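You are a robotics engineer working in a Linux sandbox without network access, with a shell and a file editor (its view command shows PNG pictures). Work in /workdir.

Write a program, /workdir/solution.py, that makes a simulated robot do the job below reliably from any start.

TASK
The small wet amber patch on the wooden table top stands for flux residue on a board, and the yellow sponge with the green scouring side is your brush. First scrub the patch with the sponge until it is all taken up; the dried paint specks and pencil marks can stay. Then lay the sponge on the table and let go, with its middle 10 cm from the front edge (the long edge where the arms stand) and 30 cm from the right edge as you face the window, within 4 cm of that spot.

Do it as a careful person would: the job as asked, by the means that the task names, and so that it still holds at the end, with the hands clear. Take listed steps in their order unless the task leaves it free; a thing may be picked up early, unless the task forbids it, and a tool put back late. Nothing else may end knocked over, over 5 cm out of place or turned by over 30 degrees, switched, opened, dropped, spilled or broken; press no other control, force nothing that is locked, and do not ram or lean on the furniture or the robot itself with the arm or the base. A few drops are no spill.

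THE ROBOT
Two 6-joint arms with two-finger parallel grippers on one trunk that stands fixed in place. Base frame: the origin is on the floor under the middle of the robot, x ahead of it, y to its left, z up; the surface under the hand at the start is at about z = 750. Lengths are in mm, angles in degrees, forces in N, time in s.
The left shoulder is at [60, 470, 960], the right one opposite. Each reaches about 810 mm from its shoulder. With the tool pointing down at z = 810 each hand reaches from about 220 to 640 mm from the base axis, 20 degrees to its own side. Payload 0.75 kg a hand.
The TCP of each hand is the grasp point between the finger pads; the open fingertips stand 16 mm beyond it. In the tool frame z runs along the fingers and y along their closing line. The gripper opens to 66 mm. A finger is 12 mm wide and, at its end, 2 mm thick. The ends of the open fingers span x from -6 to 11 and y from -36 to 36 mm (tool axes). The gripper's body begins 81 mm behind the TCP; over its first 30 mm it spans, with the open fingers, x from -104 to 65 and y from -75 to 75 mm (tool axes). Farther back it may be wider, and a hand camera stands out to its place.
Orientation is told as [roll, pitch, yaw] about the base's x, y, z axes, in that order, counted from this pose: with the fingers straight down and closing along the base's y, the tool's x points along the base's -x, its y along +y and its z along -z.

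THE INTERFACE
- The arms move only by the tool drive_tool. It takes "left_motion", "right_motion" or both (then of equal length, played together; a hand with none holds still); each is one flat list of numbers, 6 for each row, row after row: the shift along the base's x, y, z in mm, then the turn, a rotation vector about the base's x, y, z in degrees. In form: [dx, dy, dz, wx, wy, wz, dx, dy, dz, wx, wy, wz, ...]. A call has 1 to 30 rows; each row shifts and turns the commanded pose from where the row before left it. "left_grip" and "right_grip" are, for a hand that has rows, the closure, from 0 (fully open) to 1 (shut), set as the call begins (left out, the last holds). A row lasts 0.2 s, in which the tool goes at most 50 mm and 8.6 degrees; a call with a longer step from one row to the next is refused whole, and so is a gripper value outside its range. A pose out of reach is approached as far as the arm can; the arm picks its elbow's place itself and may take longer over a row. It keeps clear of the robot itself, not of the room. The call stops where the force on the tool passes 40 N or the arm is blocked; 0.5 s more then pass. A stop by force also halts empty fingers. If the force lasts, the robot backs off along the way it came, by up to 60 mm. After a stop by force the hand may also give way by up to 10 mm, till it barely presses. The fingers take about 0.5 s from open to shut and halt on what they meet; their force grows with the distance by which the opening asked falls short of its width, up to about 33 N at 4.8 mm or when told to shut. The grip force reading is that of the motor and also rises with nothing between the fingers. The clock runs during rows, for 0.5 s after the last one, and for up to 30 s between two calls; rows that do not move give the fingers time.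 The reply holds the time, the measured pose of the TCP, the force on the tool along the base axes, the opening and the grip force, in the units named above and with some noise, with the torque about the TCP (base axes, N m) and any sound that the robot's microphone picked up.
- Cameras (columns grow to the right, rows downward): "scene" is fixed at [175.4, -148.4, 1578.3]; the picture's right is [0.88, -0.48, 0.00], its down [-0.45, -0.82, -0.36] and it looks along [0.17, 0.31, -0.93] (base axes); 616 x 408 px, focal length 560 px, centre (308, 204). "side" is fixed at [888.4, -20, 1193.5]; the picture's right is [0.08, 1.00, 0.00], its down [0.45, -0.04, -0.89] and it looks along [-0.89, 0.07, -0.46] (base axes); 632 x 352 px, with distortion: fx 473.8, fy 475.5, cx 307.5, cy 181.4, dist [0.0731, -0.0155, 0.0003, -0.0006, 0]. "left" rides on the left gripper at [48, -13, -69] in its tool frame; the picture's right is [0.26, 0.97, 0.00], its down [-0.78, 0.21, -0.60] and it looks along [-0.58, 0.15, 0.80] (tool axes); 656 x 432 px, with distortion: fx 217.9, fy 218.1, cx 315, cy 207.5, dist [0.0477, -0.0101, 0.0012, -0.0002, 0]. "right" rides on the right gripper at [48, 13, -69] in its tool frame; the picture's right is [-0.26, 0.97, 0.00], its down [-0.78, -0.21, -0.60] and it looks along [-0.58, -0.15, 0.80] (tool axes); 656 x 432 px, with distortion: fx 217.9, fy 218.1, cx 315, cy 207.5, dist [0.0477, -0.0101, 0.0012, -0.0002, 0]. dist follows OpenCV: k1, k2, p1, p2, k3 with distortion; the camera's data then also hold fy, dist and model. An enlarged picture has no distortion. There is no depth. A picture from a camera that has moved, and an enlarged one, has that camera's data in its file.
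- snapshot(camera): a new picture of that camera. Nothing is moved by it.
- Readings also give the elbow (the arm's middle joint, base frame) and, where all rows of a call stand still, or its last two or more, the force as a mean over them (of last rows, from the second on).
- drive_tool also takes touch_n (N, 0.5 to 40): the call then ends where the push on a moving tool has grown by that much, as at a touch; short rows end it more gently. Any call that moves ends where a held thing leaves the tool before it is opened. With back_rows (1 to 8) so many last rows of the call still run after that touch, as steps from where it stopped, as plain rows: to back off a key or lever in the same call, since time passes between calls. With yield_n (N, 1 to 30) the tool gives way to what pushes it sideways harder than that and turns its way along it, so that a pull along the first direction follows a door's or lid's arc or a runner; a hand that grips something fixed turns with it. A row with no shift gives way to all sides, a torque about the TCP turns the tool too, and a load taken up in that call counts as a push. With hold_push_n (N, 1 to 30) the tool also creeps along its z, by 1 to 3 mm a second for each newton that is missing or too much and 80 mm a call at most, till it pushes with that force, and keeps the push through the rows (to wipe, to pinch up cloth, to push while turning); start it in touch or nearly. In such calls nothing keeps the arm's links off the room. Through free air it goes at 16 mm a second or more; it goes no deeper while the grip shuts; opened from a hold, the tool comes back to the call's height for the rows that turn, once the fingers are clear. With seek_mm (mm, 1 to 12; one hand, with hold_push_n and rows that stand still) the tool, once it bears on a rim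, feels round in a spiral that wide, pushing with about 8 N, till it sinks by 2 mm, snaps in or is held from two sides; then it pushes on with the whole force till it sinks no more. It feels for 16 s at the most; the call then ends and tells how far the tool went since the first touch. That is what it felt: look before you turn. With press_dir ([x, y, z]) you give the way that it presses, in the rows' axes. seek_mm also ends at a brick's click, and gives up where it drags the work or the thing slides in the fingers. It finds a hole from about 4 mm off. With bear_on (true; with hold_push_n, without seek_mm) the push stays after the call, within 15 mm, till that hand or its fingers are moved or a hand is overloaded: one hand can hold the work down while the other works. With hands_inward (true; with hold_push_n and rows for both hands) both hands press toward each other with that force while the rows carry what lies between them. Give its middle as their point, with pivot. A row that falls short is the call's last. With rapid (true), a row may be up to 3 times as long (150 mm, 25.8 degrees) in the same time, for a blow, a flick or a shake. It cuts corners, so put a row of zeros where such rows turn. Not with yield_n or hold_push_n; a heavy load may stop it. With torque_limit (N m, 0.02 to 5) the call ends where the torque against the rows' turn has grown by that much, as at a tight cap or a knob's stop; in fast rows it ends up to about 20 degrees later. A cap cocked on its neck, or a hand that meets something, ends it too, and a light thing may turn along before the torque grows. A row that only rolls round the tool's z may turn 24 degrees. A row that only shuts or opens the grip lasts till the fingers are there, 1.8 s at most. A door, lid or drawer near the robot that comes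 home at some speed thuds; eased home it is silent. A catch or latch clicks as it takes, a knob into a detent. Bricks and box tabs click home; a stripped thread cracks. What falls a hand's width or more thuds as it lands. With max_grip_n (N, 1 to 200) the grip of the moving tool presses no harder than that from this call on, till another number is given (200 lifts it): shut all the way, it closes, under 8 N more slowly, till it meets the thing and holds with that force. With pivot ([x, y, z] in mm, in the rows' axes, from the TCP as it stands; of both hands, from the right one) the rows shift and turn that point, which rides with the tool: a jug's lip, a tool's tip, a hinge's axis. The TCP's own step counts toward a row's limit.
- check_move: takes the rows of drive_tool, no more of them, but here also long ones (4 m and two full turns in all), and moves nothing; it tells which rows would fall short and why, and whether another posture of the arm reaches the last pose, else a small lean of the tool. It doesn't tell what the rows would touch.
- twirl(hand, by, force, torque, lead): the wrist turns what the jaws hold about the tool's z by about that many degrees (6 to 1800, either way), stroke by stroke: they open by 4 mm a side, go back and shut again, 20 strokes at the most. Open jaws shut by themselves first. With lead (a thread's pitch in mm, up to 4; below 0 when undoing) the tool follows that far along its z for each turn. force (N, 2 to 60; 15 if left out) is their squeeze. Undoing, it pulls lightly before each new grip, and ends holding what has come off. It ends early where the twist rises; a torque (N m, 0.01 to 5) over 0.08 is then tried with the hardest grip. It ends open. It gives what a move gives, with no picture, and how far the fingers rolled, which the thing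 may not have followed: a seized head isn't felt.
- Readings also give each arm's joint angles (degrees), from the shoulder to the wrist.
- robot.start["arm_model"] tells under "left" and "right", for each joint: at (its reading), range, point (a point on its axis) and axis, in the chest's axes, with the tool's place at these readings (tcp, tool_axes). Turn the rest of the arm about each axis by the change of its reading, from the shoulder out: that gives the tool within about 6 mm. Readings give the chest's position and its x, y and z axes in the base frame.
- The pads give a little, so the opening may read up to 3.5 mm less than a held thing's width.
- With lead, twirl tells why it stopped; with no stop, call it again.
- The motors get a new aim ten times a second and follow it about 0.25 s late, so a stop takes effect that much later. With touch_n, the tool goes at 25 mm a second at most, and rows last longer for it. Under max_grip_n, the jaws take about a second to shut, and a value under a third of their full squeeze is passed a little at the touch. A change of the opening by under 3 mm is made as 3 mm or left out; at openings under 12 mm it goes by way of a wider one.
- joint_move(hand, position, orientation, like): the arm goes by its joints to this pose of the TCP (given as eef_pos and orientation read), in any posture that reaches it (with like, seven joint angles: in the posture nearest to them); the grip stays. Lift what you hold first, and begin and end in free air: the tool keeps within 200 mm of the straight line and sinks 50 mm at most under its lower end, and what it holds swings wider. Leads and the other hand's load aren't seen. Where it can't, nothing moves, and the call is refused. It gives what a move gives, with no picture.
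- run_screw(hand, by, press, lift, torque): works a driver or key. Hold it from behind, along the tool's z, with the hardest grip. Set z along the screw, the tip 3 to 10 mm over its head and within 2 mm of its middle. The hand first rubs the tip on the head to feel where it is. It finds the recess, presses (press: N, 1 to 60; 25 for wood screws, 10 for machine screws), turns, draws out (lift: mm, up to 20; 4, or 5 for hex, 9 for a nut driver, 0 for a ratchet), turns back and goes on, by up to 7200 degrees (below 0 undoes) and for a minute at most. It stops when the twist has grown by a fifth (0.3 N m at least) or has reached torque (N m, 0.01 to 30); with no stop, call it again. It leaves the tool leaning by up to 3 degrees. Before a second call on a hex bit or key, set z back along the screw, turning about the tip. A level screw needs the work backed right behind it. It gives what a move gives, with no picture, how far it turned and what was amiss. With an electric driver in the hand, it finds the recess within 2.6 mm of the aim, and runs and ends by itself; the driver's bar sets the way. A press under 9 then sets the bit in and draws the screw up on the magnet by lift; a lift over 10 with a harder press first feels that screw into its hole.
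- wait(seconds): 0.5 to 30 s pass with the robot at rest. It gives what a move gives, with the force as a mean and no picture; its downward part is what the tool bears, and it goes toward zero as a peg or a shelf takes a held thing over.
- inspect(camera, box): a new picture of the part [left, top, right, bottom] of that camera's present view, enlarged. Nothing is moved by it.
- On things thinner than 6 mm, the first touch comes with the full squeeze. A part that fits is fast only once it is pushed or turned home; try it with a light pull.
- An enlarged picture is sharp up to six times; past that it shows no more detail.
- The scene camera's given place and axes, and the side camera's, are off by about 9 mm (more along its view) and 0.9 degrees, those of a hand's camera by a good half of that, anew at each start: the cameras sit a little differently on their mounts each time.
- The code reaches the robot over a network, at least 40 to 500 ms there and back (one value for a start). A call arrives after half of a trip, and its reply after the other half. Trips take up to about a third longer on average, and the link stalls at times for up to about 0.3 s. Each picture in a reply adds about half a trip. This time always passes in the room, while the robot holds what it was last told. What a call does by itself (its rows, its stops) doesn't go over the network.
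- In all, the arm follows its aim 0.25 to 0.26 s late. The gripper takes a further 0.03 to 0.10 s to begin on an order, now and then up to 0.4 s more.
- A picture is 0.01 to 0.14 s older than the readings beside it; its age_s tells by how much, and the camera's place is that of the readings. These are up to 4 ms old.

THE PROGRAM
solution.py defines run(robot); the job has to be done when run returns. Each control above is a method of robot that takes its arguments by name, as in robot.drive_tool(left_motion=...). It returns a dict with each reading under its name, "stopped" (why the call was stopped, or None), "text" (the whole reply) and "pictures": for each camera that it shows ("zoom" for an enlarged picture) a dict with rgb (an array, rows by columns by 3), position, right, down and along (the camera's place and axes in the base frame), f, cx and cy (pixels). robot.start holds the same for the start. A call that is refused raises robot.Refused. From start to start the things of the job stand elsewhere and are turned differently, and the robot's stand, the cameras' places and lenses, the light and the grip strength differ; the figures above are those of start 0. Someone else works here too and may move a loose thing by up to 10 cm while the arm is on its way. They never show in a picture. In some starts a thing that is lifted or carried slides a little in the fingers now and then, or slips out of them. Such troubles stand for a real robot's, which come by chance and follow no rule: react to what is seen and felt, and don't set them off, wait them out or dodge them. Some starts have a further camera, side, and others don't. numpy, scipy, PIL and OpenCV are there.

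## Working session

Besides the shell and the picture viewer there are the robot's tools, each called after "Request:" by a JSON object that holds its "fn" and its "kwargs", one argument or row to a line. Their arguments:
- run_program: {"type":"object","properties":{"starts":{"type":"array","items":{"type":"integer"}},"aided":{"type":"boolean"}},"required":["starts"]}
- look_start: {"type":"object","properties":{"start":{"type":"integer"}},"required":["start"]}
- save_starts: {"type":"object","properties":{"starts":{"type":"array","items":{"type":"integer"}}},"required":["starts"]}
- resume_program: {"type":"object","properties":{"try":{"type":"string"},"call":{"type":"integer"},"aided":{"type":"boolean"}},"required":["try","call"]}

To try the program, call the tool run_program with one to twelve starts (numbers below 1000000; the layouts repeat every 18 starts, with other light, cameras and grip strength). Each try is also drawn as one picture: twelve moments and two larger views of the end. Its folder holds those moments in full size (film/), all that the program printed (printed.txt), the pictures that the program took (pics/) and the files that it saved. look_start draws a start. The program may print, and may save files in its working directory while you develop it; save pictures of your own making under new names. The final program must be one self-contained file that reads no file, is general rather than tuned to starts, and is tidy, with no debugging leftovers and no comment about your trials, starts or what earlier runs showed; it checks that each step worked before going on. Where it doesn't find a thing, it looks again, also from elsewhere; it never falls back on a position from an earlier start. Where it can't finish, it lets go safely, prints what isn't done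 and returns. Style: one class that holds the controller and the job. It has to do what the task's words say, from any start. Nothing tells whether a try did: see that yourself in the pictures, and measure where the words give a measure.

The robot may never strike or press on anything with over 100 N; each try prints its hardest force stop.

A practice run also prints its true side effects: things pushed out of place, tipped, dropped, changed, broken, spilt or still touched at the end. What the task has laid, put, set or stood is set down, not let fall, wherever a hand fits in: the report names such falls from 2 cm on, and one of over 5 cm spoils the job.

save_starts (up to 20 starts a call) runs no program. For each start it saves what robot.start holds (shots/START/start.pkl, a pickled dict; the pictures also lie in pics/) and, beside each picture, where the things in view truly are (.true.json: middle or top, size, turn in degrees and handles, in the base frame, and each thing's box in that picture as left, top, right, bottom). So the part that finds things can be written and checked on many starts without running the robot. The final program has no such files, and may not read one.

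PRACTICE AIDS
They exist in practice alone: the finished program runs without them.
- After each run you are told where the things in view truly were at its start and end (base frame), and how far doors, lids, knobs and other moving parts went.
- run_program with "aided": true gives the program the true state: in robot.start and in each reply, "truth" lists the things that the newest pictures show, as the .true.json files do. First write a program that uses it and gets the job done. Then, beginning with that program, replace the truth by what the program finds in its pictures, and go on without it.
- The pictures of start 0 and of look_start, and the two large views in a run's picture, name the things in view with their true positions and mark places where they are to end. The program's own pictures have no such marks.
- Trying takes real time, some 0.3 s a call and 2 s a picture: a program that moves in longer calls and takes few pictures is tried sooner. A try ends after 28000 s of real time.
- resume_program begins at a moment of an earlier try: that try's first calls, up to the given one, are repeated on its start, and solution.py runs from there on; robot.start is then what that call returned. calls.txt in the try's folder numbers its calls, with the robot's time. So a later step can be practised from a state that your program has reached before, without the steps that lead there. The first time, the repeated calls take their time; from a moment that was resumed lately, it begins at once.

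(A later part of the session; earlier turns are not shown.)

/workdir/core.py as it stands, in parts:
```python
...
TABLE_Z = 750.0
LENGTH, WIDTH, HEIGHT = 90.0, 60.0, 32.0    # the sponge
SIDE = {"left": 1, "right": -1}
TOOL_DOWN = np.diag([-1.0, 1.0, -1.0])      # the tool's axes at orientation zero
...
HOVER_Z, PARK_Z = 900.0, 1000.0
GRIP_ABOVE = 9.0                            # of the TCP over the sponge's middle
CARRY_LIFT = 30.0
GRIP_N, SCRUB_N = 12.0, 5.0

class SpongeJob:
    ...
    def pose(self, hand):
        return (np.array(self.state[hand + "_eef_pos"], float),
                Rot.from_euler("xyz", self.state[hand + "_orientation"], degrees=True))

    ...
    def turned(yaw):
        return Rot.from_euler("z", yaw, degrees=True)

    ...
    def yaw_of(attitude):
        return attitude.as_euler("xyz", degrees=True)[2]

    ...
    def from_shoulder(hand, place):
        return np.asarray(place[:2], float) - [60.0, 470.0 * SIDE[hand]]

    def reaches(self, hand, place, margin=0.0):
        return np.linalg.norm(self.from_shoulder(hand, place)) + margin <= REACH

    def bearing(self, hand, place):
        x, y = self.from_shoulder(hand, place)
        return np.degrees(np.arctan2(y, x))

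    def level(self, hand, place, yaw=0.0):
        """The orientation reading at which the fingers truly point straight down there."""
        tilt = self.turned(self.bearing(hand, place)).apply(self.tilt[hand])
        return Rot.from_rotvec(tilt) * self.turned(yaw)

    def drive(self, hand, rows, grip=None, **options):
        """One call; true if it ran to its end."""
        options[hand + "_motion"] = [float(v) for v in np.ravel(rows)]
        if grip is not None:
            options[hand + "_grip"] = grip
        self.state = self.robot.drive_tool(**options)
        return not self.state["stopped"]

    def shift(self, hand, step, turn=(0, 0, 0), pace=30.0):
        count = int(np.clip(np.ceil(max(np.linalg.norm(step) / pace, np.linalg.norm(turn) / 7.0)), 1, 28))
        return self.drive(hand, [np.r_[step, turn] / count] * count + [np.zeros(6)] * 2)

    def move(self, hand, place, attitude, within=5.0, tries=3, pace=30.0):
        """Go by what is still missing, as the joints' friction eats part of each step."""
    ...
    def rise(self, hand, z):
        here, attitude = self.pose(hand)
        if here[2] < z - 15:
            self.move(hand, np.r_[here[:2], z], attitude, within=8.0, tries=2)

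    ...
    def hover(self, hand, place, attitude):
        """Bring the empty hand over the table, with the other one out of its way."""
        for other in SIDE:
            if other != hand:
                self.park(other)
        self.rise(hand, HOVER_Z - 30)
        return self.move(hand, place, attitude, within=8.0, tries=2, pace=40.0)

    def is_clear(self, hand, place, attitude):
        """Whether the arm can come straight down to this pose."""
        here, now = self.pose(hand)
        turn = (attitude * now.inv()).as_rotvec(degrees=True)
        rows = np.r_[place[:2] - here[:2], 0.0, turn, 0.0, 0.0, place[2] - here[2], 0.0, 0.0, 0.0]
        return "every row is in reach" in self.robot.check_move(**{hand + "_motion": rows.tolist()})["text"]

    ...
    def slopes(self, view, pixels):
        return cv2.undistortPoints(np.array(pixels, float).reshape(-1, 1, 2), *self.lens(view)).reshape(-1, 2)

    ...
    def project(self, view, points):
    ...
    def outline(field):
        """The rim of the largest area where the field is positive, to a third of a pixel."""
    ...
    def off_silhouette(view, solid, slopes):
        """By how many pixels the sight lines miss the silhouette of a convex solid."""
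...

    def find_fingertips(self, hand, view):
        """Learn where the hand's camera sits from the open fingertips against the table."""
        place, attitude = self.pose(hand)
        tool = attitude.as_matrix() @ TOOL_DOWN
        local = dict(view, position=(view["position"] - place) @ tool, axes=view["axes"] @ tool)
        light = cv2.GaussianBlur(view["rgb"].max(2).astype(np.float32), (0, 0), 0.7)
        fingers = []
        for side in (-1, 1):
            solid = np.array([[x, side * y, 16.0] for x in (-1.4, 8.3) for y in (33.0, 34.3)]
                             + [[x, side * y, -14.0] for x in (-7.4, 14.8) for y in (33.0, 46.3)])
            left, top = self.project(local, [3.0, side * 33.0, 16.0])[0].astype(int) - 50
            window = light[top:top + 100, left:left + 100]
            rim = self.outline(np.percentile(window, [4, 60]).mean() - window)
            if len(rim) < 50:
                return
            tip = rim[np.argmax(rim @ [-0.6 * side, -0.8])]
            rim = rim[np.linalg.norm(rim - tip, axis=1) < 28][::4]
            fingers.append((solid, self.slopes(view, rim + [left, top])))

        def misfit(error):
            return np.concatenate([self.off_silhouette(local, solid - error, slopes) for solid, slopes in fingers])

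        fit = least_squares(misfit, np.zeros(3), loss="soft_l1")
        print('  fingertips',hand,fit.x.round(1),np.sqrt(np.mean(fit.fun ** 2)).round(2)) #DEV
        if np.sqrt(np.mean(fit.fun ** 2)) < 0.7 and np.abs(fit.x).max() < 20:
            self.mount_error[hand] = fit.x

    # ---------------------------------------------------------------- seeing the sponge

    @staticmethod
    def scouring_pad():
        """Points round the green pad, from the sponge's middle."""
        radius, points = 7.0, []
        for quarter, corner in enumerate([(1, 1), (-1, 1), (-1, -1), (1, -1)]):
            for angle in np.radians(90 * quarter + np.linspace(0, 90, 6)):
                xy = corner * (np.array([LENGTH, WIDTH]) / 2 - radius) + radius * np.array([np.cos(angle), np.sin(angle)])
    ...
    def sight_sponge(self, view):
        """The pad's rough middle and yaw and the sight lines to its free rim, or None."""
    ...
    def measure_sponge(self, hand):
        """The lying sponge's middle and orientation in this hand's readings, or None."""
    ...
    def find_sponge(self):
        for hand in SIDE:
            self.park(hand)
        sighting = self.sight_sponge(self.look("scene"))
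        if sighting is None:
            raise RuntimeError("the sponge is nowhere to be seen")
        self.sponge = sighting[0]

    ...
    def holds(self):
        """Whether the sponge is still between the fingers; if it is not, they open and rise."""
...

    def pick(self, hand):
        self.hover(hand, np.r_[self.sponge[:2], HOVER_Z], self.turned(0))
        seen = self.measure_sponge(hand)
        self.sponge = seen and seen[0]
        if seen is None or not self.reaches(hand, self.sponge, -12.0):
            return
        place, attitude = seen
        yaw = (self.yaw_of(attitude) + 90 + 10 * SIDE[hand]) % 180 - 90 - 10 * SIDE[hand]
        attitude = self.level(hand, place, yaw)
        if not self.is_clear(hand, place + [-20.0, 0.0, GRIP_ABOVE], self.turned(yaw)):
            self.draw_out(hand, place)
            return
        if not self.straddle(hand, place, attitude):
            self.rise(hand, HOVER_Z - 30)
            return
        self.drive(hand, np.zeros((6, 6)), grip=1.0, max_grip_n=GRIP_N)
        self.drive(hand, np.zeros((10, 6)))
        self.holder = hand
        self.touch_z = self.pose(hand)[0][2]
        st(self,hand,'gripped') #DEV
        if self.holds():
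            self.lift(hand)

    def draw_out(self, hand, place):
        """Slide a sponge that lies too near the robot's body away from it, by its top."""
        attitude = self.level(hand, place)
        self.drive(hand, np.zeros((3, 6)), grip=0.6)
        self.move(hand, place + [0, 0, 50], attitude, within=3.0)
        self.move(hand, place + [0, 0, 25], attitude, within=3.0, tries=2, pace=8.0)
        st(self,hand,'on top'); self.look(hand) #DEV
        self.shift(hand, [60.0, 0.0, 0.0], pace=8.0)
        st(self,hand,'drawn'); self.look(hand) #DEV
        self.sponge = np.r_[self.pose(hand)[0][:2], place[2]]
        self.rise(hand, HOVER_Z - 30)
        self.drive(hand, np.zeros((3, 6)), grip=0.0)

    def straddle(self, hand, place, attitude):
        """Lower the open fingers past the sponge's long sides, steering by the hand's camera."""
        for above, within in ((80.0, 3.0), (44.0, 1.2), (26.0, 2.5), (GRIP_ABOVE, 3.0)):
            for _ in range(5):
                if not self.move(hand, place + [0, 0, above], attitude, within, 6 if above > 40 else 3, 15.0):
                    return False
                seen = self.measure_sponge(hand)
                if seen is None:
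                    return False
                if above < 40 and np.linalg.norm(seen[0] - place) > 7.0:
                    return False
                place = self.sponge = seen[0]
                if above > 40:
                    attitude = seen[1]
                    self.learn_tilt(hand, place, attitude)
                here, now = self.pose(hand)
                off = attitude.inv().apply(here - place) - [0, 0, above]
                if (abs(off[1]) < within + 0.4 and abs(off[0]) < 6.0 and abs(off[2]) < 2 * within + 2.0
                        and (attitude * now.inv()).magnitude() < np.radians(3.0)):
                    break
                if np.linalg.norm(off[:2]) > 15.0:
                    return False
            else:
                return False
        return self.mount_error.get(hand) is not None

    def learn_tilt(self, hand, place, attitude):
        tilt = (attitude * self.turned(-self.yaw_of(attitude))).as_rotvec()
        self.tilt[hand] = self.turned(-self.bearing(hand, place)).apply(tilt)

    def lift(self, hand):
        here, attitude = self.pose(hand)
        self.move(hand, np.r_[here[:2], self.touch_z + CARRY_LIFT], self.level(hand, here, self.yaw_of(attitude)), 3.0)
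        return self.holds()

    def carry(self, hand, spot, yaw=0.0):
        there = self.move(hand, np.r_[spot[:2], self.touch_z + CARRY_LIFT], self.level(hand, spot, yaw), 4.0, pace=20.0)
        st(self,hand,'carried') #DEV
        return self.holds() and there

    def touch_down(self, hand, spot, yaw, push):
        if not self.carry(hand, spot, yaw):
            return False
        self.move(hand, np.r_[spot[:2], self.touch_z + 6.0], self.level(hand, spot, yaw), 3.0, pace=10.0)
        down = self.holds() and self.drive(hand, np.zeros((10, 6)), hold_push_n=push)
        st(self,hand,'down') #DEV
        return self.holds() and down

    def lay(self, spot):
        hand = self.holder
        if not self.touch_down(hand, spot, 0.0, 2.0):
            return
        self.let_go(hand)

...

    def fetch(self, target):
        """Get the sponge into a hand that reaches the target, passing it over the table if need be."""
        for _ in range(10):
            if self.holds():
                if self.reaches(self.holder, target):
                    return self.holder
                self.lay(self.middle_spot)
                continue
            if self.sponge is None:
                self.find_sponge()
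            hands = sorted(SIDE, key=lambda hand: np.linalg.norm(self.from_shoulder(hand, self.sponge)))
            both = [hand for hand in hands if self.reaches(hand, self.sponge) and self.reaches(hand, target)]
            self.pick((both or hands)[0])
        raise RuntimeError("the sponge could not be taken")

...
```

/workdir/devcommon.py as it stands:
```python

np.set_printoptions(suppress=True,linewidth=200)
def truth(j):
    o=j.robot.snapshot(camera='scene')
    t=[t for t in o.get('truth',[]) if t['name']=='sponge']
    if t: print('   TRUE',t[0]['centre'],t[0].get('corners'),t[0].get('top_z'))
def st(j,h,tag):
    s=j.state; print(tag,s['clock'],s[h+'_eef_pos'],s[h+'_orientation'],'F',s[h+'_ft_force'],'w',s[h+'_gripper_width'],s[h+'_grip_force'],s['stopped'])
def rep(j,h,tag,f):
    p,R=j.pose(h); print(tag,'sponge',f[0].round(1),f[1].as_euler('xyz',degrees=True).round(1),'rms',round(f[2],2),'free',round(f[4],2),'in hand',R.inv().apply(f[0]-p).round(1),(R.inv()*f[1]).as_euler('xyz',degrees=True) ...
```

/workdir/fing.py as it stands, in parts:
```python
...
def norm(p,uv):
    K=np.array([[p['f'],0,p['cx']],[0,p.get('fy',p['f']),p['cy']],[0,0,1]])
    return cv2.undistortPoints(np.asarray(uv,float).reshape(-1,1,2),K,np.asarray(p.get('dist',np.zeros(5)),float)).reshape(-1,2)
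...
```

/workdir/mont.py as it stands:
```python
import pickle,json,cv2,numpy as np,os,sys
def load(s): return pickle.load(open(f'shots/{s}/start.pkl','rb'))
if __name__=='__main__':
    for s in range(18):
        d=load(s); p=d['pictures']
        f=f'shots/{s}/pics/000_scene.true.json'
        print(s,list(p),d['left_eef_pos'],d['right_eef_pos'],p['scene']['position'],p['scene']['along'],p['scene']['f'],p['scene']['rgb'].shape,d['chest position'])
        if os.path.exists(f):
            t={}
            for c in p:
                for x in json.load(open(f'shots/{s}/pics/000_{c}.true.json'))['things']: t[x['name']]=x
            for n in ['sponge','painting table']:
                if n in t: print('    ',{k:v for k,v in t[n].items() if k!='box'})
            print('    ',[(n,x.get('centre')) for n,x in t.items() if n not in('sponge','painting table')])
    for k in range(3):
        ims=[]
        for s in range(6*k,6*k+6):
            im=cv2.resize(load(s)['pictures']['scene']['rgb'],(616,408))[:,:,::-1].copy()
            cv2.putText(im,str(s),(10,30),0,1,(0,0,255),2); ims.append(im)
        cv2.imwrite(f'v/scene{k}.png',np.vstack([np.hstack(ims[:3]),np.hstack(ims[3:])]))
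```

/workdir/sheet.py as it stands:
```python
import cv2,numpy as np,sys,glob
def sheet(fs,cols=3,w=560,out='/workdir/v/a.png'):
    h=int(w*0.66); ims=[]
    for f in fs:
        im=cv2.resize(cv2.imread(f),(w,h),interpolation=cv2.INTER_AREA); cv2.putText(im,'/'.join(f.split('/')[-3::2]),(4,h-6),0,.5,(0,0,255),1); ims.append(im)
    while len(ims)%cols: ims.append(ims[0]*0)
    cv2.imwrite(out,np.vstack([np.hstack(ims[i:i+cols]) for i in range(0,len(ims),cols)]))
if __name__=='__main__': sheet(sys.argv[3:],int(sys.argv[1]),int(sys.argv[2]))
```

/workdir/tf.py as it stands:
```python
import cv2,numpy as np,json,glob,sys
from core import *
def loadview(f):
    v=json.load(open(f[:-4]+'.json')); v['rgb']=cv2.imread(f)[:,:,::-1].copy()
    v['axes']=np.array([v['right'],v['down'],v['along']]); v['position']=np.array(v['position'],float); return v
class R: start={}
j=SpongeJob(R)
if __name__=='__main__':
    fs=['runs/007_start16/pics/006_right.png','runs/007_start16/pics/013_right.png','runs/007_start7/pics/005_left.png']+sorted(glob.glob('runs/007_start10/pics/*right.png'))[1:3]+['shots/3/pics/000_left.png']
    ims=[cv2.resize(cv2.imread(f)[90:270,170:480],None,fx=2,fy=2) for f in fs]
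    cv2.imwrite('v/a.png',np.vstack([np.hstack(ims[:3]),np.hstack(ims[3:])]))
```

```bash
cd /workdir; cp core.py core_v3.py; python3 - <<'E'
s=open('core.py').read()
def sub(a,b,new):
    global s
    i=s.index(a); k=s.index(b,i); s=s[:i]+new+s[k:]
s=s.replace('''GRIP_ABOVE = 9.0                            # of the TCP over the sponge's middle
CARRY_LIFT = 30.0
GRIP_N, SCRUB_N = 12.0, 5.0''','''FINGERTIP = np.array([0.0, 33.0, -16.0])    # inner edge of the open left finger, from a level hand's TCP
GRIP_DEPTH = 19.0                           # of the fingertips under the sponge's top
LEAN = 13.0                                 # of the hand while its first finger goes down
CARRY_LIFT = 25.0
GRIP_N, SCRUB_N = 12.0, 4.0''')
sub('    def find_fingertips','    # ---------------------------------------------------------------- seeing the sponge','''    def find_fingertips(self, hand, view):
        """Learn where the hand's camera sits from the open fingertips against the table."""
        place, attitude = self.pose(hand)
        tool = attitude.as_matrix() @ TOOL_DOWN
        local = dict(view, position=(view["position"] - place) @ tool, axes=view["axes"] @ tool)
        red, green, _ = cv2.split(cv2.GaussianBlur(view["rgb"].astype(np.float32), (0, 0), 0.7))
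        light = np.maximum(red, green) + 2 * np.maximum(green - red - 8, 0)
        solids, rims, tips = [], [], []
        for side in (-1, 1):
            solids.append(np.array([[x, side * y, 16.0] for x in (8.3, -1.4) for y in (33.0, 34.3)]
                                   + [[x, side * y, -14.0] for x in (14.8, -7.4) for y in (33.0, 46.3)]))
            left, top = self.project(local, solids[-1][0])[0].astype(int) - 60
            window = light[top:top + 120, left:left + 120]
            rim = self.outline(np.percentile(window, [4, 60]).mean() - window) + [left, top]
            if len(rim) < 50:
                return
            tips.append(rim[np.argmax(rim @ [-0.6 * side, -0.8])])
            rims.append(self.slopes(view, rim[np.linalg.norm(rim - tips[-1], axis=1) < 28][::4]))

        def off_tips(error):
            return (self.project(local, [solid[0] - error for solid in solids]) - tips).ravel()

        def off_rims(error):
            return np.concatenate([self.off_silhouette(local, solid - error, rim) for solid, rim in zip(solids, rims)])

        fit = least_squares(off_rims, least_squares(off_tips, np.zeros(3)).x, loss="soft_l1")
        print('  fingertips',hand,fit.x.round(1),np.sqrt(np.mean(fit.fun ** 2)).round(2)) #DEV
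        if np.sqrt(np.mean(fit.fun ** 2)) < 0.9 and np.abs(fit.x).max() < 22:
            self.mount_error[hand] = fit.x

''')
sub('    def pick(self','    def draw_out','''    def pick(self, hand):
        self.hover(hand, np.r_[self.sponge[:2], HOVER_Z], self.turned(0))
        seen = self.measure_sponge(hand)
        self.sponge = seen and seen[0]
        if seen is None or not self.reaches(hand, self.sponge, -12.0):
            return
        place, attitude = seen
        self.learn_tilt(hand, place, attitude)
        yaw = (self.yaw_of(attitude) + 90 + 10 * SIDE[hand]) % 180 - 90 - 10 * SIDE[hand]
        if not self.is_clear(hand, place + [-25.0, 0.0, 10.0], self.turned(yaw)):
            self.draw_out(hand, place)
        elif not self.straddle(hand, place, self.level(hand, place, yaw)):
            self.rise(hand, HOVER_Z - 30)
        else:
            self.grip(hand)
            if self.holds():
                self.lift(hand)

    def grip(self, hand):
        self.drive(hand, np.zeros((6, 6)), grip=1.0, max_grip_n=GRIP_N)
        self.drive(hand, np.zeros((10, 6)))
        self.holder = hand
        self.touch_z = self.pose(hand)[0][2]
        st(self,hand,'gripped') #DEV

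''')
sub('    def straddle','    def learn_tilt','''    def straddle(self, hand, place, attitude):
        """Get the open fingers down past the sponge's long sides.

        They clear it by less than the arm can be steered, so the hand leans, nudges
        the sponge with its lower finger and rights itself round that fingertip.
        """
        side = -1 if attitude.apply([0, 1, 0])[:2] @ self.from_shoulder(hand, place) > 0 else 1

        def put_fingertip(gap, depth, lean, within, tries, pace):
            leaning = attitude * Rot.from_euler("x", -side * lean, degrees=True)
            tip = place + attitude.apply([0.0, side * (WIDTH / 2 + gap), HEIGHT / 2 - depth])
            ok= self.move(hand, tip - leaning.apply(FINGERTIP * [1, side, 1]), leaning, within, tries, pace)
            p,R=self.pose(hand); t=attitude.inv().apply(p+R.apply(FINGERTIP*[1,side,1])-place); print('     tip want',gap,depth,lean,'got x %.1f gap %.1f depth %.1f lean %.1f'%(t[0],side*t[1]-30,16-t[2],-side*(attitude.inv()*R).as_euler('xyz',degrees=True)[0]),self.state['stopped'] or '') #DEV
            return ok

        for depth, lean in ((-60.0, 0.0), (-14.0, LEAN)):
            for _ in range(3):
                seen = put_fingertip(9.0, depth, lean, 4.0, 3, 15.0) and self.measure_sponge(hand)
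                if not seen:
                    return False
                settled = np.linalg.norm(seen[0] - place) < 8.0
                place, attitude = seen
                self.sponge = place
                if settled:
                    break
                if np.linalg.norm(self.pose(hand)[0][:2] - place[:2]) > 35.0:
                    return False
            else:
                return False
        self.learn_tilt(hand, place, attitude)
        if not (hand in self.mount_error and put_fingertip(9.0, 7.0, LEAN, 2.0, 3, 8.0)
                and put_fingertip(-3.0, 8.0, LEAN, 2.0, 3, 5.0) and put_fingertip(-5.0, 11.0, 0.0, 3.0, 1, 1.5)
                and put_fingertip(-5.0, GRIP_DEPTH, 0.0, 2.0, 2, 4.0)):
            return False
        seen = self.measure_sponge(hand)
        if seen is None:
            return False
        self.sponge = seen[0]
        here, now = self.pose(hand)
        off = now.inv().apply(seen[0] - here) + [0.0, 0.0, HEIGHT - GRIP_DEPTH]
        return bool(np.all(np.abs(off) < [14.0, 5.0, 5.0]) and self.lies_flat(hand, seen))

    def lies_flat(self, hand, seen):
        return seen[1].apply([0, 0, 1]) @ self.level(hand, seen[0]).apply([0, 0, 1]) > np.cos(np.radians(6.0))

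''')
sub('    def lay(self','    def fetch','''    def lay(self, spot, yaw):
        hand = self.holder
        if self.touch_down(hand, spot, yaw, 2.0):
            self.let_go(hand)

    def let_go(self, hand):
        """Take up the joints' slack upward before opening, so that the fingers rise straight."""
        rest, attitude = self.pose(hand)
        for _ in range(12):
            here, now = self.pose(hand)
            if here[2] > rest[2] + 2.5:
                break
            self.shift(hand, np.r_[rest[:2] - here[:2], 4.0], (attitude * now.inv()).as_rotvec(degrees=True))
        st(self,hand,'slack') #DEV
        self.drive(hand, np.zeros((6, 6)), grip=0.0)
        self.holder = None
        self.sponge = np.r_[rest[:2], TABLE_Z + HEIGHT / 2]
        self.measure_sponge(hand) #DEV
        self.shift(hand, self.pose(hand)[1].apply([0.0, 0.0, 28.0]), pace=7.0)
        seen = self.measure_sponge(hand)
        self.rise(hand, HOVER_Z - 30)

''')
s=s.replace('self.lay(self.middle_spot)','self.lay(self.middle_spot, self.bearing(self.holder, self.middle_spot))')
open('core.py','w').write(s)
E
cat > dev4.py <<'E'

def run(robot):
    j=SpongeJob(robot)
    spot=j.middle_spot=np.array([320,-10.])
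    h=j.fetch(spot)
    for k,(yaw,nxt) in enumerate([(None,'left'),(None,'right'),(-30,'right'),(-30,'left'),(30,'left'),(0,'right'),(0,'left')]):
        y=j.bearing(h,spot) if yaw is None else yaw
        print('=== LAY',h,round(y)); j.lay(spot,y)
        h=nxt
        for n in range(4):
            print('=== PICK',h,n)
            if j.sponge is None: j.find_sponge()
            j.pick(h)
            if j.holder: break
        else: return
    j.lay(spot,0)
E
cat core.py devcommon.py dev4.py > solution.py; python3 -c "import solution"
```

```text
(no output)
```

Request:
{"fn": "run_program", "kwargs": {
  "starts": [10]
}}

```text
start 10: the program ran to its end; ended at 297 s after 209 calls; force stops 0; side effects: none; picture: runs/008_start10/film.png
truly, at the start (base frame, mm): sponge middle [410.0, -230.0, 766.0]; painting table top [650.0, 300.0, 750.0], turned -90.0 degrees; shape worksheet middle [625.0, -200.0, 750.0], its own corners [[515.0, -55.0, 750.0], [525.0, -352.0, 750.0], [735.0, -345.0, 750.0], [725.0, -48.0, 750.0]], 100% lying open; fine brush middle [601.0, 65.0, 759.0], turned 0.0 degrees; round brush middle [601.0, 87.0, 760.0], turned 0.0 degrees; thick brush middle [601.0, 43.0, 761.0], turned 0.0 degrees
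truly, at the end (base frame, mm): sponge middle [322.0, 0.0, 766.0]; fine brush middle [601.0, 65.0, 759.0], turned 0.0 degrees; thick brush middle [601.0, 43.0, 761.0], turned 0.0 degrees; round brush middle [601.0, 87.0, 760.0], turned 0.0 degrees; brush rest middle [645.0, 65.0, 758.0], turned -90.0 degrees; shape worksheet middle [625.0, -200.0, 750.0], its own corners [[515.0, -55.0, 750.0], [525.0, -352.0, 750.0], [735.0, -345.0, 750.0], [725.0, -48.0, 750.0]], 100% lying open
7.5 depth -66.2 lean 1.5 
   left 231.1 sponge [328.3 -14.  774.5] [ -0.1   0.4 -29. ] rms 0.25 in hand [ -0.2  -0.7 -99.3] [ 0.4  0.  -0.6]
     tip want 9.0 -14.0 13.0 got x -2.6 gap 9.9 depth -9.8 lean 12.7 
   left 233.1 sponge [328.4  -9.8 772.3] [ -1.2  -0.5 -29. ] rms 0.31 in hand [  0.5   3.9 -51.2] [11.6 -1.3 -0.9]
     tip want 9.0 7.0 13.0 got x -0.1 gap 9.3 depth 5.1 lean 13.2 
     tip want -3.0 8.0 13.0 got x 1.4 gap -4.7 depth 4.9 lean 13.4 
     tip want -5.0 11.0 0.0 got x 0.4 gap -3.1 depth 11.3 lean -0.0 
     tip want -5.0 19.0 0.0 got x 0.9 gap -3.5 depth 17.4 lean -0.2 
   left 243.9 sponge [326.4 -10.6 772. ] [ -8.   -1.6 -28.9] rms 2.38 in hand [ -2.2   4.9 -14.8] [-7.  -1.3  0.1]
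=== PICK left 2
   left 248.9 sponge [325.6 -15.4 774.9] [  1.   -0.2 -26.1] rms 0.28 in hand [  -6.9   -4.3 -125. ] [ -0.2   0.6 -26.2]
     tip want 9.0 -60.0 0.0 got x 0.7 gap 11.3 depth -60.9 lean -0.0 
   left 253.4 sponge [324.4 -13.3 774.3] [ -0.5   0.4 -26.4] rms 0.25 in hand [ -2.9  -7.  -93.5] [-1.5  0.7 -0.1]
     tip want 9.0 -14.0 13.0 got x -0.6 gap 9.0 depth -12.7 lean 13.1 
   left 256.6 sponge [324.8  -9.2 772.7] [ -1.2  -0.5 -26.3] rms 0.29 in hand [ -0.8   5.7 -53.5] [12.4 -0.9 -0.2]
     tip want 9.0 7.0 13.0 got x 0.9 gap 8.8 depth 2.9 lean 13.4 
     tip want -3.0 8.0 13.0 got x 0.5 gap -2.4 depth 7.8 lean 13.0 
     tip want -5.0 11.0 0.0 got x 0.7 gap -4.3 depth 9.9 lean 0.2 
     tip want -5.0 19.0 0.0 got x 1.2 gap -5.5 depth 18.0 lean -0.1 
   left 269.6 sponge [322.4 -11.4 770.6] [ -3.2  -0.9 -27. ] rms 1.91 in hand [ -2.4   5.4 -16.1] [-2.1 -0.2 -0.8]
=== PICK left 3
   left 274.5 sponge [321.7 -14.8 775.4] [  0.6   0.2 -23.6] rms 0.27 in hand [  -6.3   -5.  -126.5] [ -0.5   1.  -23.3]
     tip want 9.0 -60.0 0.0 got x -1.4 gap 10.3 depth -58.3 lean -0.4 
   left 279.2 sponge [320.4 -12.6 774.1] [ -0.6   0.4 -23.8] rms 0.25 in hand [ -0.3  -6.4 -91.3] [-1.6 -0.  -0. ]
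     tip want 9.0 -14.0 13.0 got x -0.3 gap 8.4 depth -13.1 lean 12.9 
   left 282.4 sponge [320.9  -8.9 772.8] [ -1.5  -0.5 -23.7] rms 0.3 in hand [ -0.6   5.8 -53.3] [12.  -0.9  0.1]
     tip want 9.0 7.0 13.0 got x 1.4 gap 9.5 depth 2.9 lean 13.2 
     tip want -3.0 8.0 13.0 got x 0.6 gap -3.0 depth 6.3 lean 13.0 
     tip want -5.0 11.0 0.0 got x 0.3 gap -4.7 depth 10.8 lean 0.3 
     tip want -5.0 19.0 0.0 got x 1.4 gap -4.6 depth 16.6 lean -0.0 
   left 293.9 sponge [318.7 -11.2 770.6] [ -2.9  -0.5 -24.7] rms 1.6 in hand [ -2.6   4.8 -17.6] [-1.5  0.  -1.3]
```

```bash
cd /workdir; cut -c1-150 runs/008_start10/printed.txt | head -100
```

```text
  fingertips right [-5.4 -6.5  4.5] 0.27
   right 7.0 sponge [ 409.  -228.4  777.2] [-4.3  6.7 55.9] rms 0.33 in hand [  -3.    17.3 -124.5] [-4.3  6.7 55.8]
     tip want 9.0 -60.0 0.0 got x 1.8 gap 7.9 depth -59.7 lean -0.9 
   right 10.1 sponge [ 410.4 -227.7  771. ] [-0.7 -3.3 59. ] rms 0.45 in hand [  0.1  -6.5 -97.2] [ 2.4 -9.8  3.1]
     tip want 9.0 -14.0 13.0 got x 0.8 gap 9.2 depth -13.8 lean 13.0 
   right 13.2 sponge [ 407.8 -227.4  771.3] [-2.4  2.  56.4] rms 0.28 in hand [ -1.9   3.7 -52.9] [11.2  5.8 -1.2]
     tip want 9.0 7.0 13.0 got x 1.1 gap 9.1 depth 7.8 lean 13.2 
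     tip want -3.0 8.0 13.0 got x -0.8 gap -3.1 depth 7.7 lean 12.9 
     tip want -5.0 11.0 0.0 got x 1.3 gap -5.5 depth 12.2 lean 0.1 
     tip want -5.0 19.0 0.0 got x -0.1 gap -4.6 depth 18.7 lean -0.2 
   right 23.4 sponge [ 414.  -230.5  768.9] [-1.2  0.6 57.4] rms 0.46 in hand [  1.    0.8 -15.9] [ 1.  -1.7  0.9]
gripped 31.7 [415.9, -230.8, 785.5] [-2.2, 2.2, 56.4] F [0.1, -0.3, 4.6] w 26.6 9.2 None
=== LAY right 61
carried 38.2 [326.3, -9.4, 821.9] [-3.8, -0.8, 60.2] F [7.5, 13.8, 1.7] w 0.0 25.8 stopped in row 15 (right hand): the held thing left the tool; the c
The sponge is out of the fingers; looking for it again.
=== PICK left 0
  fingertips left [-0.5  2.5 -4.1] 0.23
   left 50.0 sponge [357.1 -10.  774.8] [-3.7  3.6 56. ] rms 0.3 in hand [  -7.    -2.9 -119.8] [-4.   3.9 56. ]
     tip want 9.0 -60.0 0.0 got x -2.0 gap 8.8 depth -59.8 lean -0.0 
   left 54.6 sponge [356.7 -10.  775.8] [-3.1  3.7 56. ] rms 0.27 in hand [  1.7  -5.5 -90.7] [0.6 0.3 0.3]
     tip want 9.0 -14.0 13.0 got x 1.8 gap 9.4 depth -16.0 lean 13.0 
   left 56.4 sponge [353.4  -9.1 775.5] [-3.8  2.9 55.3] rms 0.34 in hand [ -2.7   5.  -55.5] [12.4 -0.8 -1.1]
     tip want 9.0 7.0 13.0 got x 0.4 gap 10.9 depth 7.1 lean 13.1 
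     tip want -3.0 8.0 13.0 got x -0.7 gap -1.9 depth 8.9 lean 13.0 
     tip want -5.0 11.0 0.0 got x 0.4 gap -5.0 depth 11.0 lean -0.1 
     tip want -5.0 19.0 0.0 got x 0.3 gap -7.6 depth 19.3 lean 0.3 
   left 66.6 sponge [362.4 -12.9 771.7] [-2.8  2.2 58.5] rms 0.29 in hand [  1.9   1.3 -17.3] [ 1.2 -1.   3. ]
gripped 75.0 [361.9, -14.5, 788.7] [-4.3, 3.0, 55.3] F [7.5, -10.1, 5.3] w 25.2 10.3 None
=== LAY left -62
carried 79.7 [351.2, -14.0, 812.6] [-4.4, 2.2, 21.8] F [-2.3, 3.9, -0.7] w 0.0 2.6 stopped in row 5 (left hand): the held thing left the tool; the com
The sponge is out of the fingers; looking for it again.
=== PICK right 0
   right 91.3 sponge [373.4 -17.  774.6] [-0.2  2.8 24.7] rms 0.32 in hand [  -9.5   21.5 -122.3] [ 0.4  2.6 24.5]
     tip want 9.0 -60.0 0.0 got x -0.8 gap 9.3 depth -57.8 lean 0.2 
   right 93.4 sponge [373.5 -17.5 772.3] [-0.2  2.1 24.7] rms 0.34 in hand [  0.9   5.5 -92.2] [-0.2 -1.   0.5]
     tip want 9.0 -14.0 13.0 got x -0.7 gap 8.9 depth -11.4 lean 13.1 
   right 96.6 sponge [373.8 -18.8 770.5] [ 1.   1.2 24.8] rms 0.38 in hand [  0.7  -2.9 -53. ] [-11.9  -1.3   0.5]
     tip want 9.0 7.0 13.0 got x 1.0 gap 7.9 depth 3.8 lean 13.3 
     tip want -3.0 8.0 13.0 got x 0.5 gap -2.4 depth 7.4 lean 12.7 
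     tip want -5.0 11.0 0.0 got x 1.1 gap -4.1 depth 11.0 lean 0.2 
     tip want -5.0 19.0 0.0 got x 1.3 gap -5.2 depth 17.7 lean -0.1 
   right 109.6 sponge [372.8 -14.9 767.9] [ 1.3  0.5 24.2] rms 5.18 in hand [ -0.6  -4.3 -16.9] [ 0.4 -0.2 -0.7]
=== PICK right 1
   right 114.6 sponge [367.6 -15.5 773.9] [-1.5  2.6 20.5] rms 0.35 in hand [ -11.7    4.5 -124.9] [ 0.   3.3 20.4]
     tip want 9.0 -60.0 0.0 got x 0.2 gap 11.0 depth -60.2 lean 0.1 
   right 117.8 sponge [367.6 -16.7 772.6] [-0.3  2.  20.6] rms 0.34 in hand [ -0.5   6.8 -93.6] [ 1.1 -0.7  0.2]
     tip want 9.0 -14.0 13.0 got x 0.7 gap 9.3 depth -13.2 lean 13.2 
   right 121.0 sponge [368.5 -17.7 770.7] [ 1.   1.1 20.7] rms 0.38 in hand [ -0.2  -3.1 -54.9] [-11.9  -0.9   0.3]
     tip want 9.0 7.0 13.0 got x 1.1 gap 8.8 depth 2.6 lean 13.6 
     tip want -3.0 8.0 13.0 got x 0.7 gap -3.3 depth 7.1 lean 12.8 
     tip want -5.0 11.0 0.0 got x 0.8 gap -3.9 depth 11.3 lean 0.1 
     tip want -5.0 19.0 0.0 got x -0.4 gap -4.7 depth 18.0 lean -0.1 
   right 132.2 sponge [365.8 -11.3 768.4] [-0.4  0.4 20. ] rms 0.45 in hand [  0.1  -0.8 -16.4] [-1.3 -1.  -0.5]
gripped 140.7 [366.3, -8.6, 785.1] [1.0, 1.0, 20.6] F [3.8, 5.2, 7.1] w 26.6 9.3 None
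=== LAY right -30
carried 147.4 [322.8, -8.6, 815.0] [-1.4, -1.2, -29.8] F [10.7, 19.9, -6.1] w 12.2 5.9 None
The sponge is out of the fingers; looking for it again.
down 153.2 [319.3, -11.7, 826.6] [-1.0, 1.4, -29.7] F [4.6, 6.8, -6.7] w 65.9 0.1 None
=== PICK right 0
   right 161.2 sponge [332.9 -11.3 773. ] [  3.1   2.  -42. ] rms 0.39 in hand [  -7.4   21.4 -123.4] [  2.8   2.3 -42.1]
     tip want 9.0 -60.0 0.0 got x -0.1 gap 6.2 depth -64.9 lean -0.1 
   right 163.8 sponge [332.   -9.5 773.2] [  1.2   3.  -42.1] rms 0.34 in hand [ -2.4   4.1 -96.7] [-1.8  1.5 -0.3]
     tip want 9.0 -14.0 13.0 got x -0.1 gap 10.2 depth -10.8 lean 12.9 
   right 167.0 sponge [331.6 -10.2 771.3] [  2.1   2.3 -41.7] rms 0.38 in hand [  0.2  -1.  -52.8] [-12.   -0.4   0.7]
     tip want 9.0 7.0 13.0 got x -0.6 gap 9.6 depth 7.7 lean 13.0 
     tip want -3.0 8.0 13.0 got x 0.6 gap -3.1 depth 8.8 lean 12.7 
     tip want -5.0 11.0 0.0 got x -0.5 gap -5.4 depth 10.7 lean 0.2 
     tip want -5.0 19.0 0.0 got x 1.6 gap -4.9 depth 19.0 lean -0.1 
   right 178.6 sponge [337.6  -5.4 768.4] [  0.5   1.1 -43.4] rms 0.46 in hand [ -0.3  -0.4 -16. ] [-1.5 -1.2 -1.5]
gripped 186.6 [338.7, -5.2, 784.8] [2.2, 2.2, -41.8] F [-1.4, -2.6, 5.0] w 27.0 9.6 None
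=== LAY right -30
carried 191.7 [319.4, -10.0, 810.2] [2.6, 2.1, -30.0] F [12.1, 20.2, -4.8] w 20.2 6.7 None
The sponge is out of the fingers; looking for it again.
down 198.8 [320.8, -8.2, 840.9] [3.1, 1.8, -30.1] F [2.6, 5.1, -6.8] w 65.9 0.1 None
=== PICK left 0
   left 206.6 sponge [332.5 -18.1 774. ] [  1.3  -0.4 -32. ] rms 0.32 in hand [  -8.6   -3.1 -123.2] [  0.8  -0.4 -32. ]
     tip want 9.0 -60.0 0.0 got x 2.4 gap 8.6 depth -62.9 lean 0.4 
   left 208.8 sponge [331.4 -16.1 774.2] [  0.1   0.3 -32.3] rms 0.27 in hand [ -4.3  -3.8 -95.1] [-0.8  0.4 -0.8]
     tip want 9.0 -14.0 13.0 got x -1.5 gap 9.2 depth -10.6 lean 12.8 
   left 212.0 sponge [331.9 -11.9 772.4] [ -1.   -0.5 -32.2] rms 0.32 in hand [  0.2   4.9 -51.5] [11.7 -1.4 -0. ]
     tip want 9.0 7.0 13.0 got x 1.2 gap 8.8 depth 3.9 lean 13.3 
     tip want -3.0 8.0 13.0 got x 1.7 gap -3.8 depth 5.3 lean 12.9 
     tip want -5.0 11.0 0.0 got x -0.4 gap -2.8 depth 12.2 lean 0.3 
     tip want -5.0 19.0 0.0 got x 0.4 gap -4.0 depth 17.0 lean -0.2 
   left 223.8 sponge [329.  -13.2 771.8] [ -5.9  -1.6 -32. ] rms 1.98 in hand [ -2.2   4.4 -15.5] [-5.1 -1.   0.2]
=== PICK left 1
   left 228.8 sponge [328.9 -16.3 774.7] [  1.   -0.2 -28.9] rms 0.26 in hand [  -7.4   -5.7 -125.9] [ -0.8   0.5 -28.4]
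     tip want 9.0 -60.0 0.0 got x -0.9 gap 7.5 depth -66.2 lean 1.5 
   left 231.1 sponge [328.3 -14.  774.5] [ -0.1   0.4 -29. ] rms 0.25 in hand [ -0.2  -0.7 -99.3] [ 0.4  0.  -0.6]
     tip want 9.0 -14.0 13.0 got x -2.6 gap 9.9 depth -9.8 lean 12.7 
   left 233.1 sponge [328.4  -9.8 772.3] [ -1.2  -0.5 -29. ] rms 0.31 in hand [  0.5   3.9 -51.2] [11.6 -1.3 -0.9]
     tip want 9.0 7.0 13.0 got x -0.1 gap 9.3 depth 5.1 lean 13.2 
     tip want -3.0 8.0 13.0 got x 1.4 gap -4.7 depth 4.9 lean 13.4 
     tip want -5.0 11.0 0.0 got x 0.4 gap -3.1 depth 11.3 lean -0.0 
     tip want -5.0 19.0 0.0 got x 0.9 gap -3.5 depth 17.4 lean -0.2 
   left 243.9 sponge [326.4 -10.6 772. ] [ -8.   -1.6 -28.9] rms 2.38 in hand [ -2.2   4.9 -14.8] [-7.  -1.3  0.1]
=== PICK left 2
   left 248.9 sponge [325.6 -15.4 774.9] [  1.   -0.2 -26.1] rms 0.28 in hand [  -6.9   -4.3 -125. ] [ -0.2   0.6 -26.2]
     tip want 9.0 -60.0 0.0 got x 0.7 gap 11.3 depth -60.9 lean -0.0 
   left 253.4 sponge [324.4 -13.3 774.3] [ -0.5   0.4 -26.4] rms 0.25 in hand [ -2.9  -7.  -93.5] [-1.5  0.7 -0.1]
```

```bash
cd /workdir; ls runs/008_start10/pics | grep png | tr '\n' ' '; python3 - <<'E'
import json,glob
calls={int(l.split()[0]):float(l.split()[1]) for l in open('runs/008_start10/calls.txt')}
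fs=sorted(glob.glob('runs/008_start10/pics/*.png'))
out=[]
for t in (23.4,109.6,132.2,223.8,243.9,269.6):
    f=min((f for f in fs if int(f.split('/')[-1][:3]) in calls),key=lambda f:abs(calls[int(f.split('/')[-1][:3])]-t-0.2)); out.append(f)
from sheet import sheet
sheet(out,3,600); print(out)
E
```

```text
000_left.png 000_right.png 000_scene.png 000_side.png 003_scene.png 005_right.png 009_right.png 012_right.png 021_right.png 036_scene.png 038_left.png 043_left.png 045_left.png 054_left.png 068_scene.png 070_right.png 074_right.png 077_right.png 088_right.png 093_right.png 097_right.png 101_right.png 110_right.png 126_scene.png 128_right.png 131_right.png 135_right.png 144_right.png 160_scene.png 162_left.png 165_left.png 168_left.png 177_left.png 182_left.png 185_left.png 187_left.png 195_left.png 199_left.png 205_left.png 208_left.png 218_left.png 222_left.png 227_left.png 231_left.png 239_left.png ['runs/008_start10/pics/012_right.png', 'runs/008_start10/pics/070_right.png', 'runs/008_start10/pics/088_right.png', 'runs/008_start10/pics/144_right.png', 'runs/008_start10/pics/165_left.png', 'runs/008_start10/pics/187_left.png']
```

View /workdir/v/a.png

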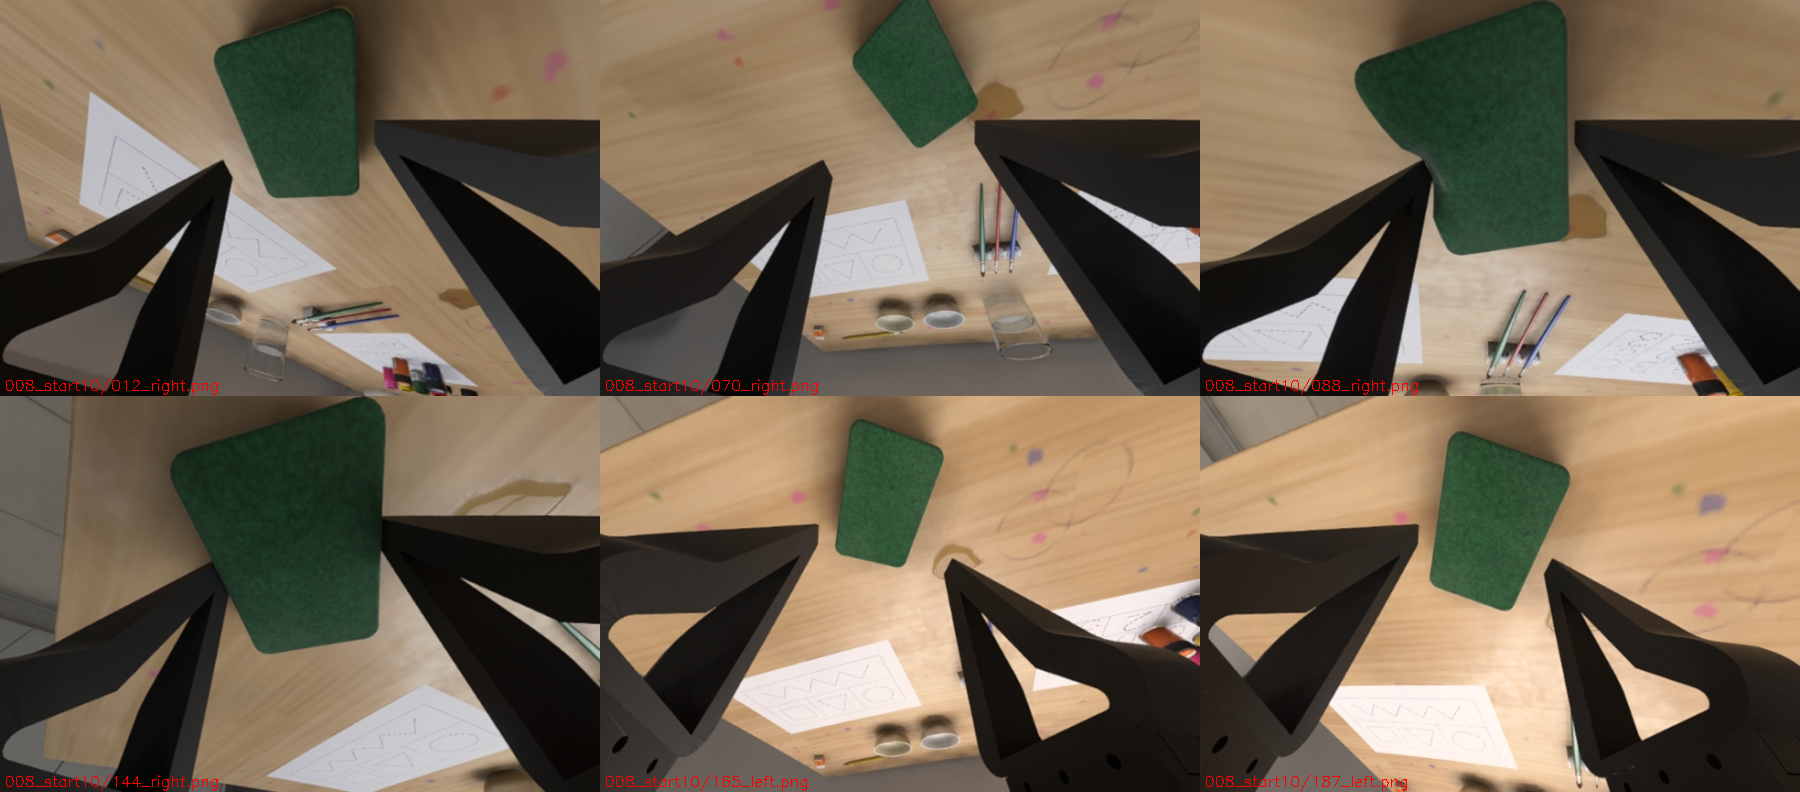

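```bash
cd /workdir; cat > fs.py <<'E'
from tf import *
import mont
from scipy.spatial.transform import Rotation as Rot
def localof(s,h):
    d=mont.load(s); j.state=d; v=dict(d['pictures'][h]); v['axes']=np.array([v['right'],v['down'],v['along']]); 
    p,R=j.pose(h); return v['axes']@(R.as_matrix()@TOOL_DOWN)
def pad(L,W,r,t):
    pts=[]
    for q,c in enumerate([(1,1),(-1,1),(-1,-1),(1,-1)]):
        for a in np.radians(90*q+np.linspace(0,90,6)):
            xy=c*(np.array([L,W])/2-r)+r*np.array([np.cos(a),np.sin(a)]); pts+=[[*xy,15],[*xy,15-t]]
    return np.array(pts)
seqs=[('007_start16',16,'left',[-8.6,2,2.7],[65,69,73,94]),('007_start16',16,'right',[0,-5.85,-.8],[11,13,21]),('007_start16',16,'right',[0,-5.85,-.8],[48,50,52,55,57,59]),
('008_start10',10,'right',[-5.2,-6.6,4.4],[70,74]),('008_start10',10,'right',[-5.2,-6.6,4.4],[93,97]),('008_start10',10,'left',[-.5,2.5,-4.1],[182,185]),('007_start7',7,'left',[2.9,-.5,-2.1],[15,21,26])]
for run,s,h,me,ids in seqs:
    la=localof(s,h); V=[]
    for i in ids:
        v=loadview(f'runs/{run}/pics/{i:03d}_{h}.png'); tool=v['axes'].T@la
        v['position']=v['position']+tool@np.array(me); sg=j.sight_sponge(v); V.append((v,sg))
    m,yaw,_=V[0][1]
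    def f(x):
        P=(Rot.from_rotvec(x[3:6],degrees=True)*j.turned(yaw)).apply(pad(*x[6:]))+m+x[:3]
        return np.r_[np.concatenate([j.off_silhouette(v,P,sg[2]) for v,sg in V]),(x[9]-5)]
    r=least_squares(f,np.r_[np.zeros(6),90,60,7,5],loss='soft_l1')
    print(run,h,[round(v['position'][2]) for v,_ in V],(m+r.x[:3]).round(1),r.x[3:5].round(1),'LWrt',r.x[6:].round(1),np.sqrt(np.mean(r.fun**2)).round(2))
E
python3 fs.py; grep -o '"name": "sponge"[^}]*}' shots/0/pics/000_scene.true.json | head -1; python3 -c "
import json;print([t for t in json.load(open('/workdir/shots/0/pics/000_scene.true.json'))['things'] if t['name']=='sponge'])"; cut -c1-150 runs/006_start8/printed.txt | grep -v "^  " | tail -22
```

```text
007_start16 left [961, 921, 885, 866] [303.3 -16.9 765.7] [-0.1 -0.1] LWrt [94.7 64.4  7.9  5. ] 0.44
007_start16 right [925, 888, 887] [ 336.3 -113.2  766.2] [-0.1 -0. ] LWrt [93.5 63.7  7.6  5.1] 0.25
007_start16 right [853, 855, 863, 873, 883, 893] [302.2 -18.9 766.6] [ 0.7 -0.1] LWrt [92.9 63.4  7.7  2.1] 1.24
008_start10 right [961, 931] [376.3 -16.3 759.1] [-0.5  0. ] LWrt [97.2 65.9  8.2  5. ] 0.39
008_start10 right [963, 933] [370.4 -15.9 759.2] [ 0.6 -0.2] LWrt [96.8 65.9  8.2  5. ] 0.25
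008_start10 left [973, 948] [332.8 -15.6 758. ] [-2.3 -1. ] LWrt [97.9 66.4  8.2  4.6] 0.31
007_start7 left [868, 970, 924] [283.   14.  764.5] [-0.4  1.7] LWrt [92.9 63.8  7.7  2.6] 1.21
"name": "sponge", "centre": [383.0, -31.0, 766.0], "corners": [[434.0, -48.0, 767.0], [379.0, 23.0, 753.0], [332.0, -14.0, 767.0], [387.0, -85.0, 779.0]], "top_z": 782.0, "box": [343, 250, 405, 314]}
[{'name': 'sponge', 'centre': [383.0, -31.0, 766.0], 'corners': [[434.0, -48.0, 767.0], [379.0, 23.0, 753.0], [332.0, -14.0, 767.0], [387.0, -85.0, 779.0]], 'top_z': 782.0, 'box': [343, 250, 405, 314]}]
scrub 62.3 [350.2, 134.1, 775.5] [-0.8, -0.8, -0.3] F [10.4, -17.8, 5.4] w 27.6 11.9 None
scrub 68.1 [380.2, 133.4, 775.7] [-0.9, -0.7, -0.3] F [11.7, -18.2, 6.0] w 27.6 12.0 None
aside 79.2 [365.3, 313.8, 808.5] [0.1, -0.3, 0.2] F [-0.1, 1.0, 4.5] w 26.0 10.3 None
press 90.0 [366.5, 141.9, 782.0] [-0.5, -0.4, 0.0] F [4.3, -4.3, 9.4] w 26.3 11.2 None
scrub 96.2 [364.4, 136.2, 775.8] [-0.6, -0.2, 0.0] F [11.4, -18.6, 5.0] w 27.8 12.2 None
scrub 102.0 [349.4, 136.2, 775.9] [-0.5, -0.3, 0.0] F [11.8, -18.0, 5.1] w 27.8 11.5 None
scrub 107.8 [379.6, 136.2, 775.6] [-0.6, -0.3, 0.0] F [13.0, -17.5, 4.7] w 27.8 11.6 None
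aside 119.0 [365.0, 314.0, 807.7] [0.0, -0.2, 0.3] F [-0.2, -0.1, 5.3] w 25.5 10.1 None
above 128.5 [290.4, -18.8, 788.1] [0.5, -0.1, -0.1] F [-7.3, 17.1, 4.9] w 25.5 10.5 None
press 131.7 [291.2, -20.4, 783.8] [0.1, -0.3, -0.2] F [-5.2, 14.3, 7.1] w 25.7 10.9 None
open 134.1 [290.4, -20.0, 780.0] [0.4, -0.1, -0.2] F [-6.6, 17.0, 4.1] w 65.8 0.1 None
open sponge [292.9 -20.4 767.1] [ 1.8 -0.  -0. ] rms 0.39 free 0.91 in hand [  2.5  -0.5 -12.9] [1.4 0.1 0.2]
open 137.8 [290.4, -20.5, 780.0] [0.4, -0.2, -0.2] F [-5.8, 12.0, 4.2] w 65.8 0.1 None
open sponge [292.9 -20.4 767.1] [ 1.7 -0.  -0. ] rms 0.39 free 0.91 in hand [  2.4   0.  -12.9] [1.3 0.2 0.2]
up 140.1 [288.4, -16.4, 780.6] [1.6, 0.4, -0.2] F [-5.2, 11.1, -3.4] w 65.8 0.0 None
up sponge [292.4 -17.7 767.4] [ 1.8  0.1 -2.6] rms 0.36 free 0.91 in hand [  4.1  -1.7 -13.2] [ 0.2 -0.3 -2.4]
up 142.4 [287.0, -14.1, 785.5] [2.6, 0.9, -0.2] F [-0.3, 2.3, -8.1] w 65.8 0.0 None
up sponge [292.  -14.9 767.6] [ 2.   0.3 -4.8] rms 0.35 free 0.92 in hand [  5.3  -1.6 -17.7] [-0.6 -0.8 -4.6]
up 144.6 [287.4, -15.2, 800.6] [2.6, 0.9, -0.2] F [1.3, -3.2, -7.7] w 65.8 0.1 None
up sponge [291.2 -17.6 771.1] [-5.1  0.2 -2.2] rms 0.37 free 0.97 in hand [  4.3  -3.7 -29.3] [-7.6 -0.8 -2. ]
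up 146.9 [287.2, -15.1, 815.3] [2.6, 0.9, -0.2] F [0.0, -0.2, -8.7] w 65.8 0.0 None
up sponge [290.1 -27.1 768.8] [1.3 0.8 0.2] rms 0.32 free 0.88 in hand [  3.7 -14.1 -45.8] [-1.3 -0.1  0.4]
```

```bash
cd /workdir; python3 - <<'E'
import cv2,numpy as np
ims=[cv2.resize(cv2.imread(f'runs/007_start16/pics/{i}_left.png')[0:300,130:500],None,fx=1.5,fy=1.5) for i in (145,148,150)]
cv2.imwrite('v/a.png',np.hstack(ims))
E
```

```text
(no output)
```

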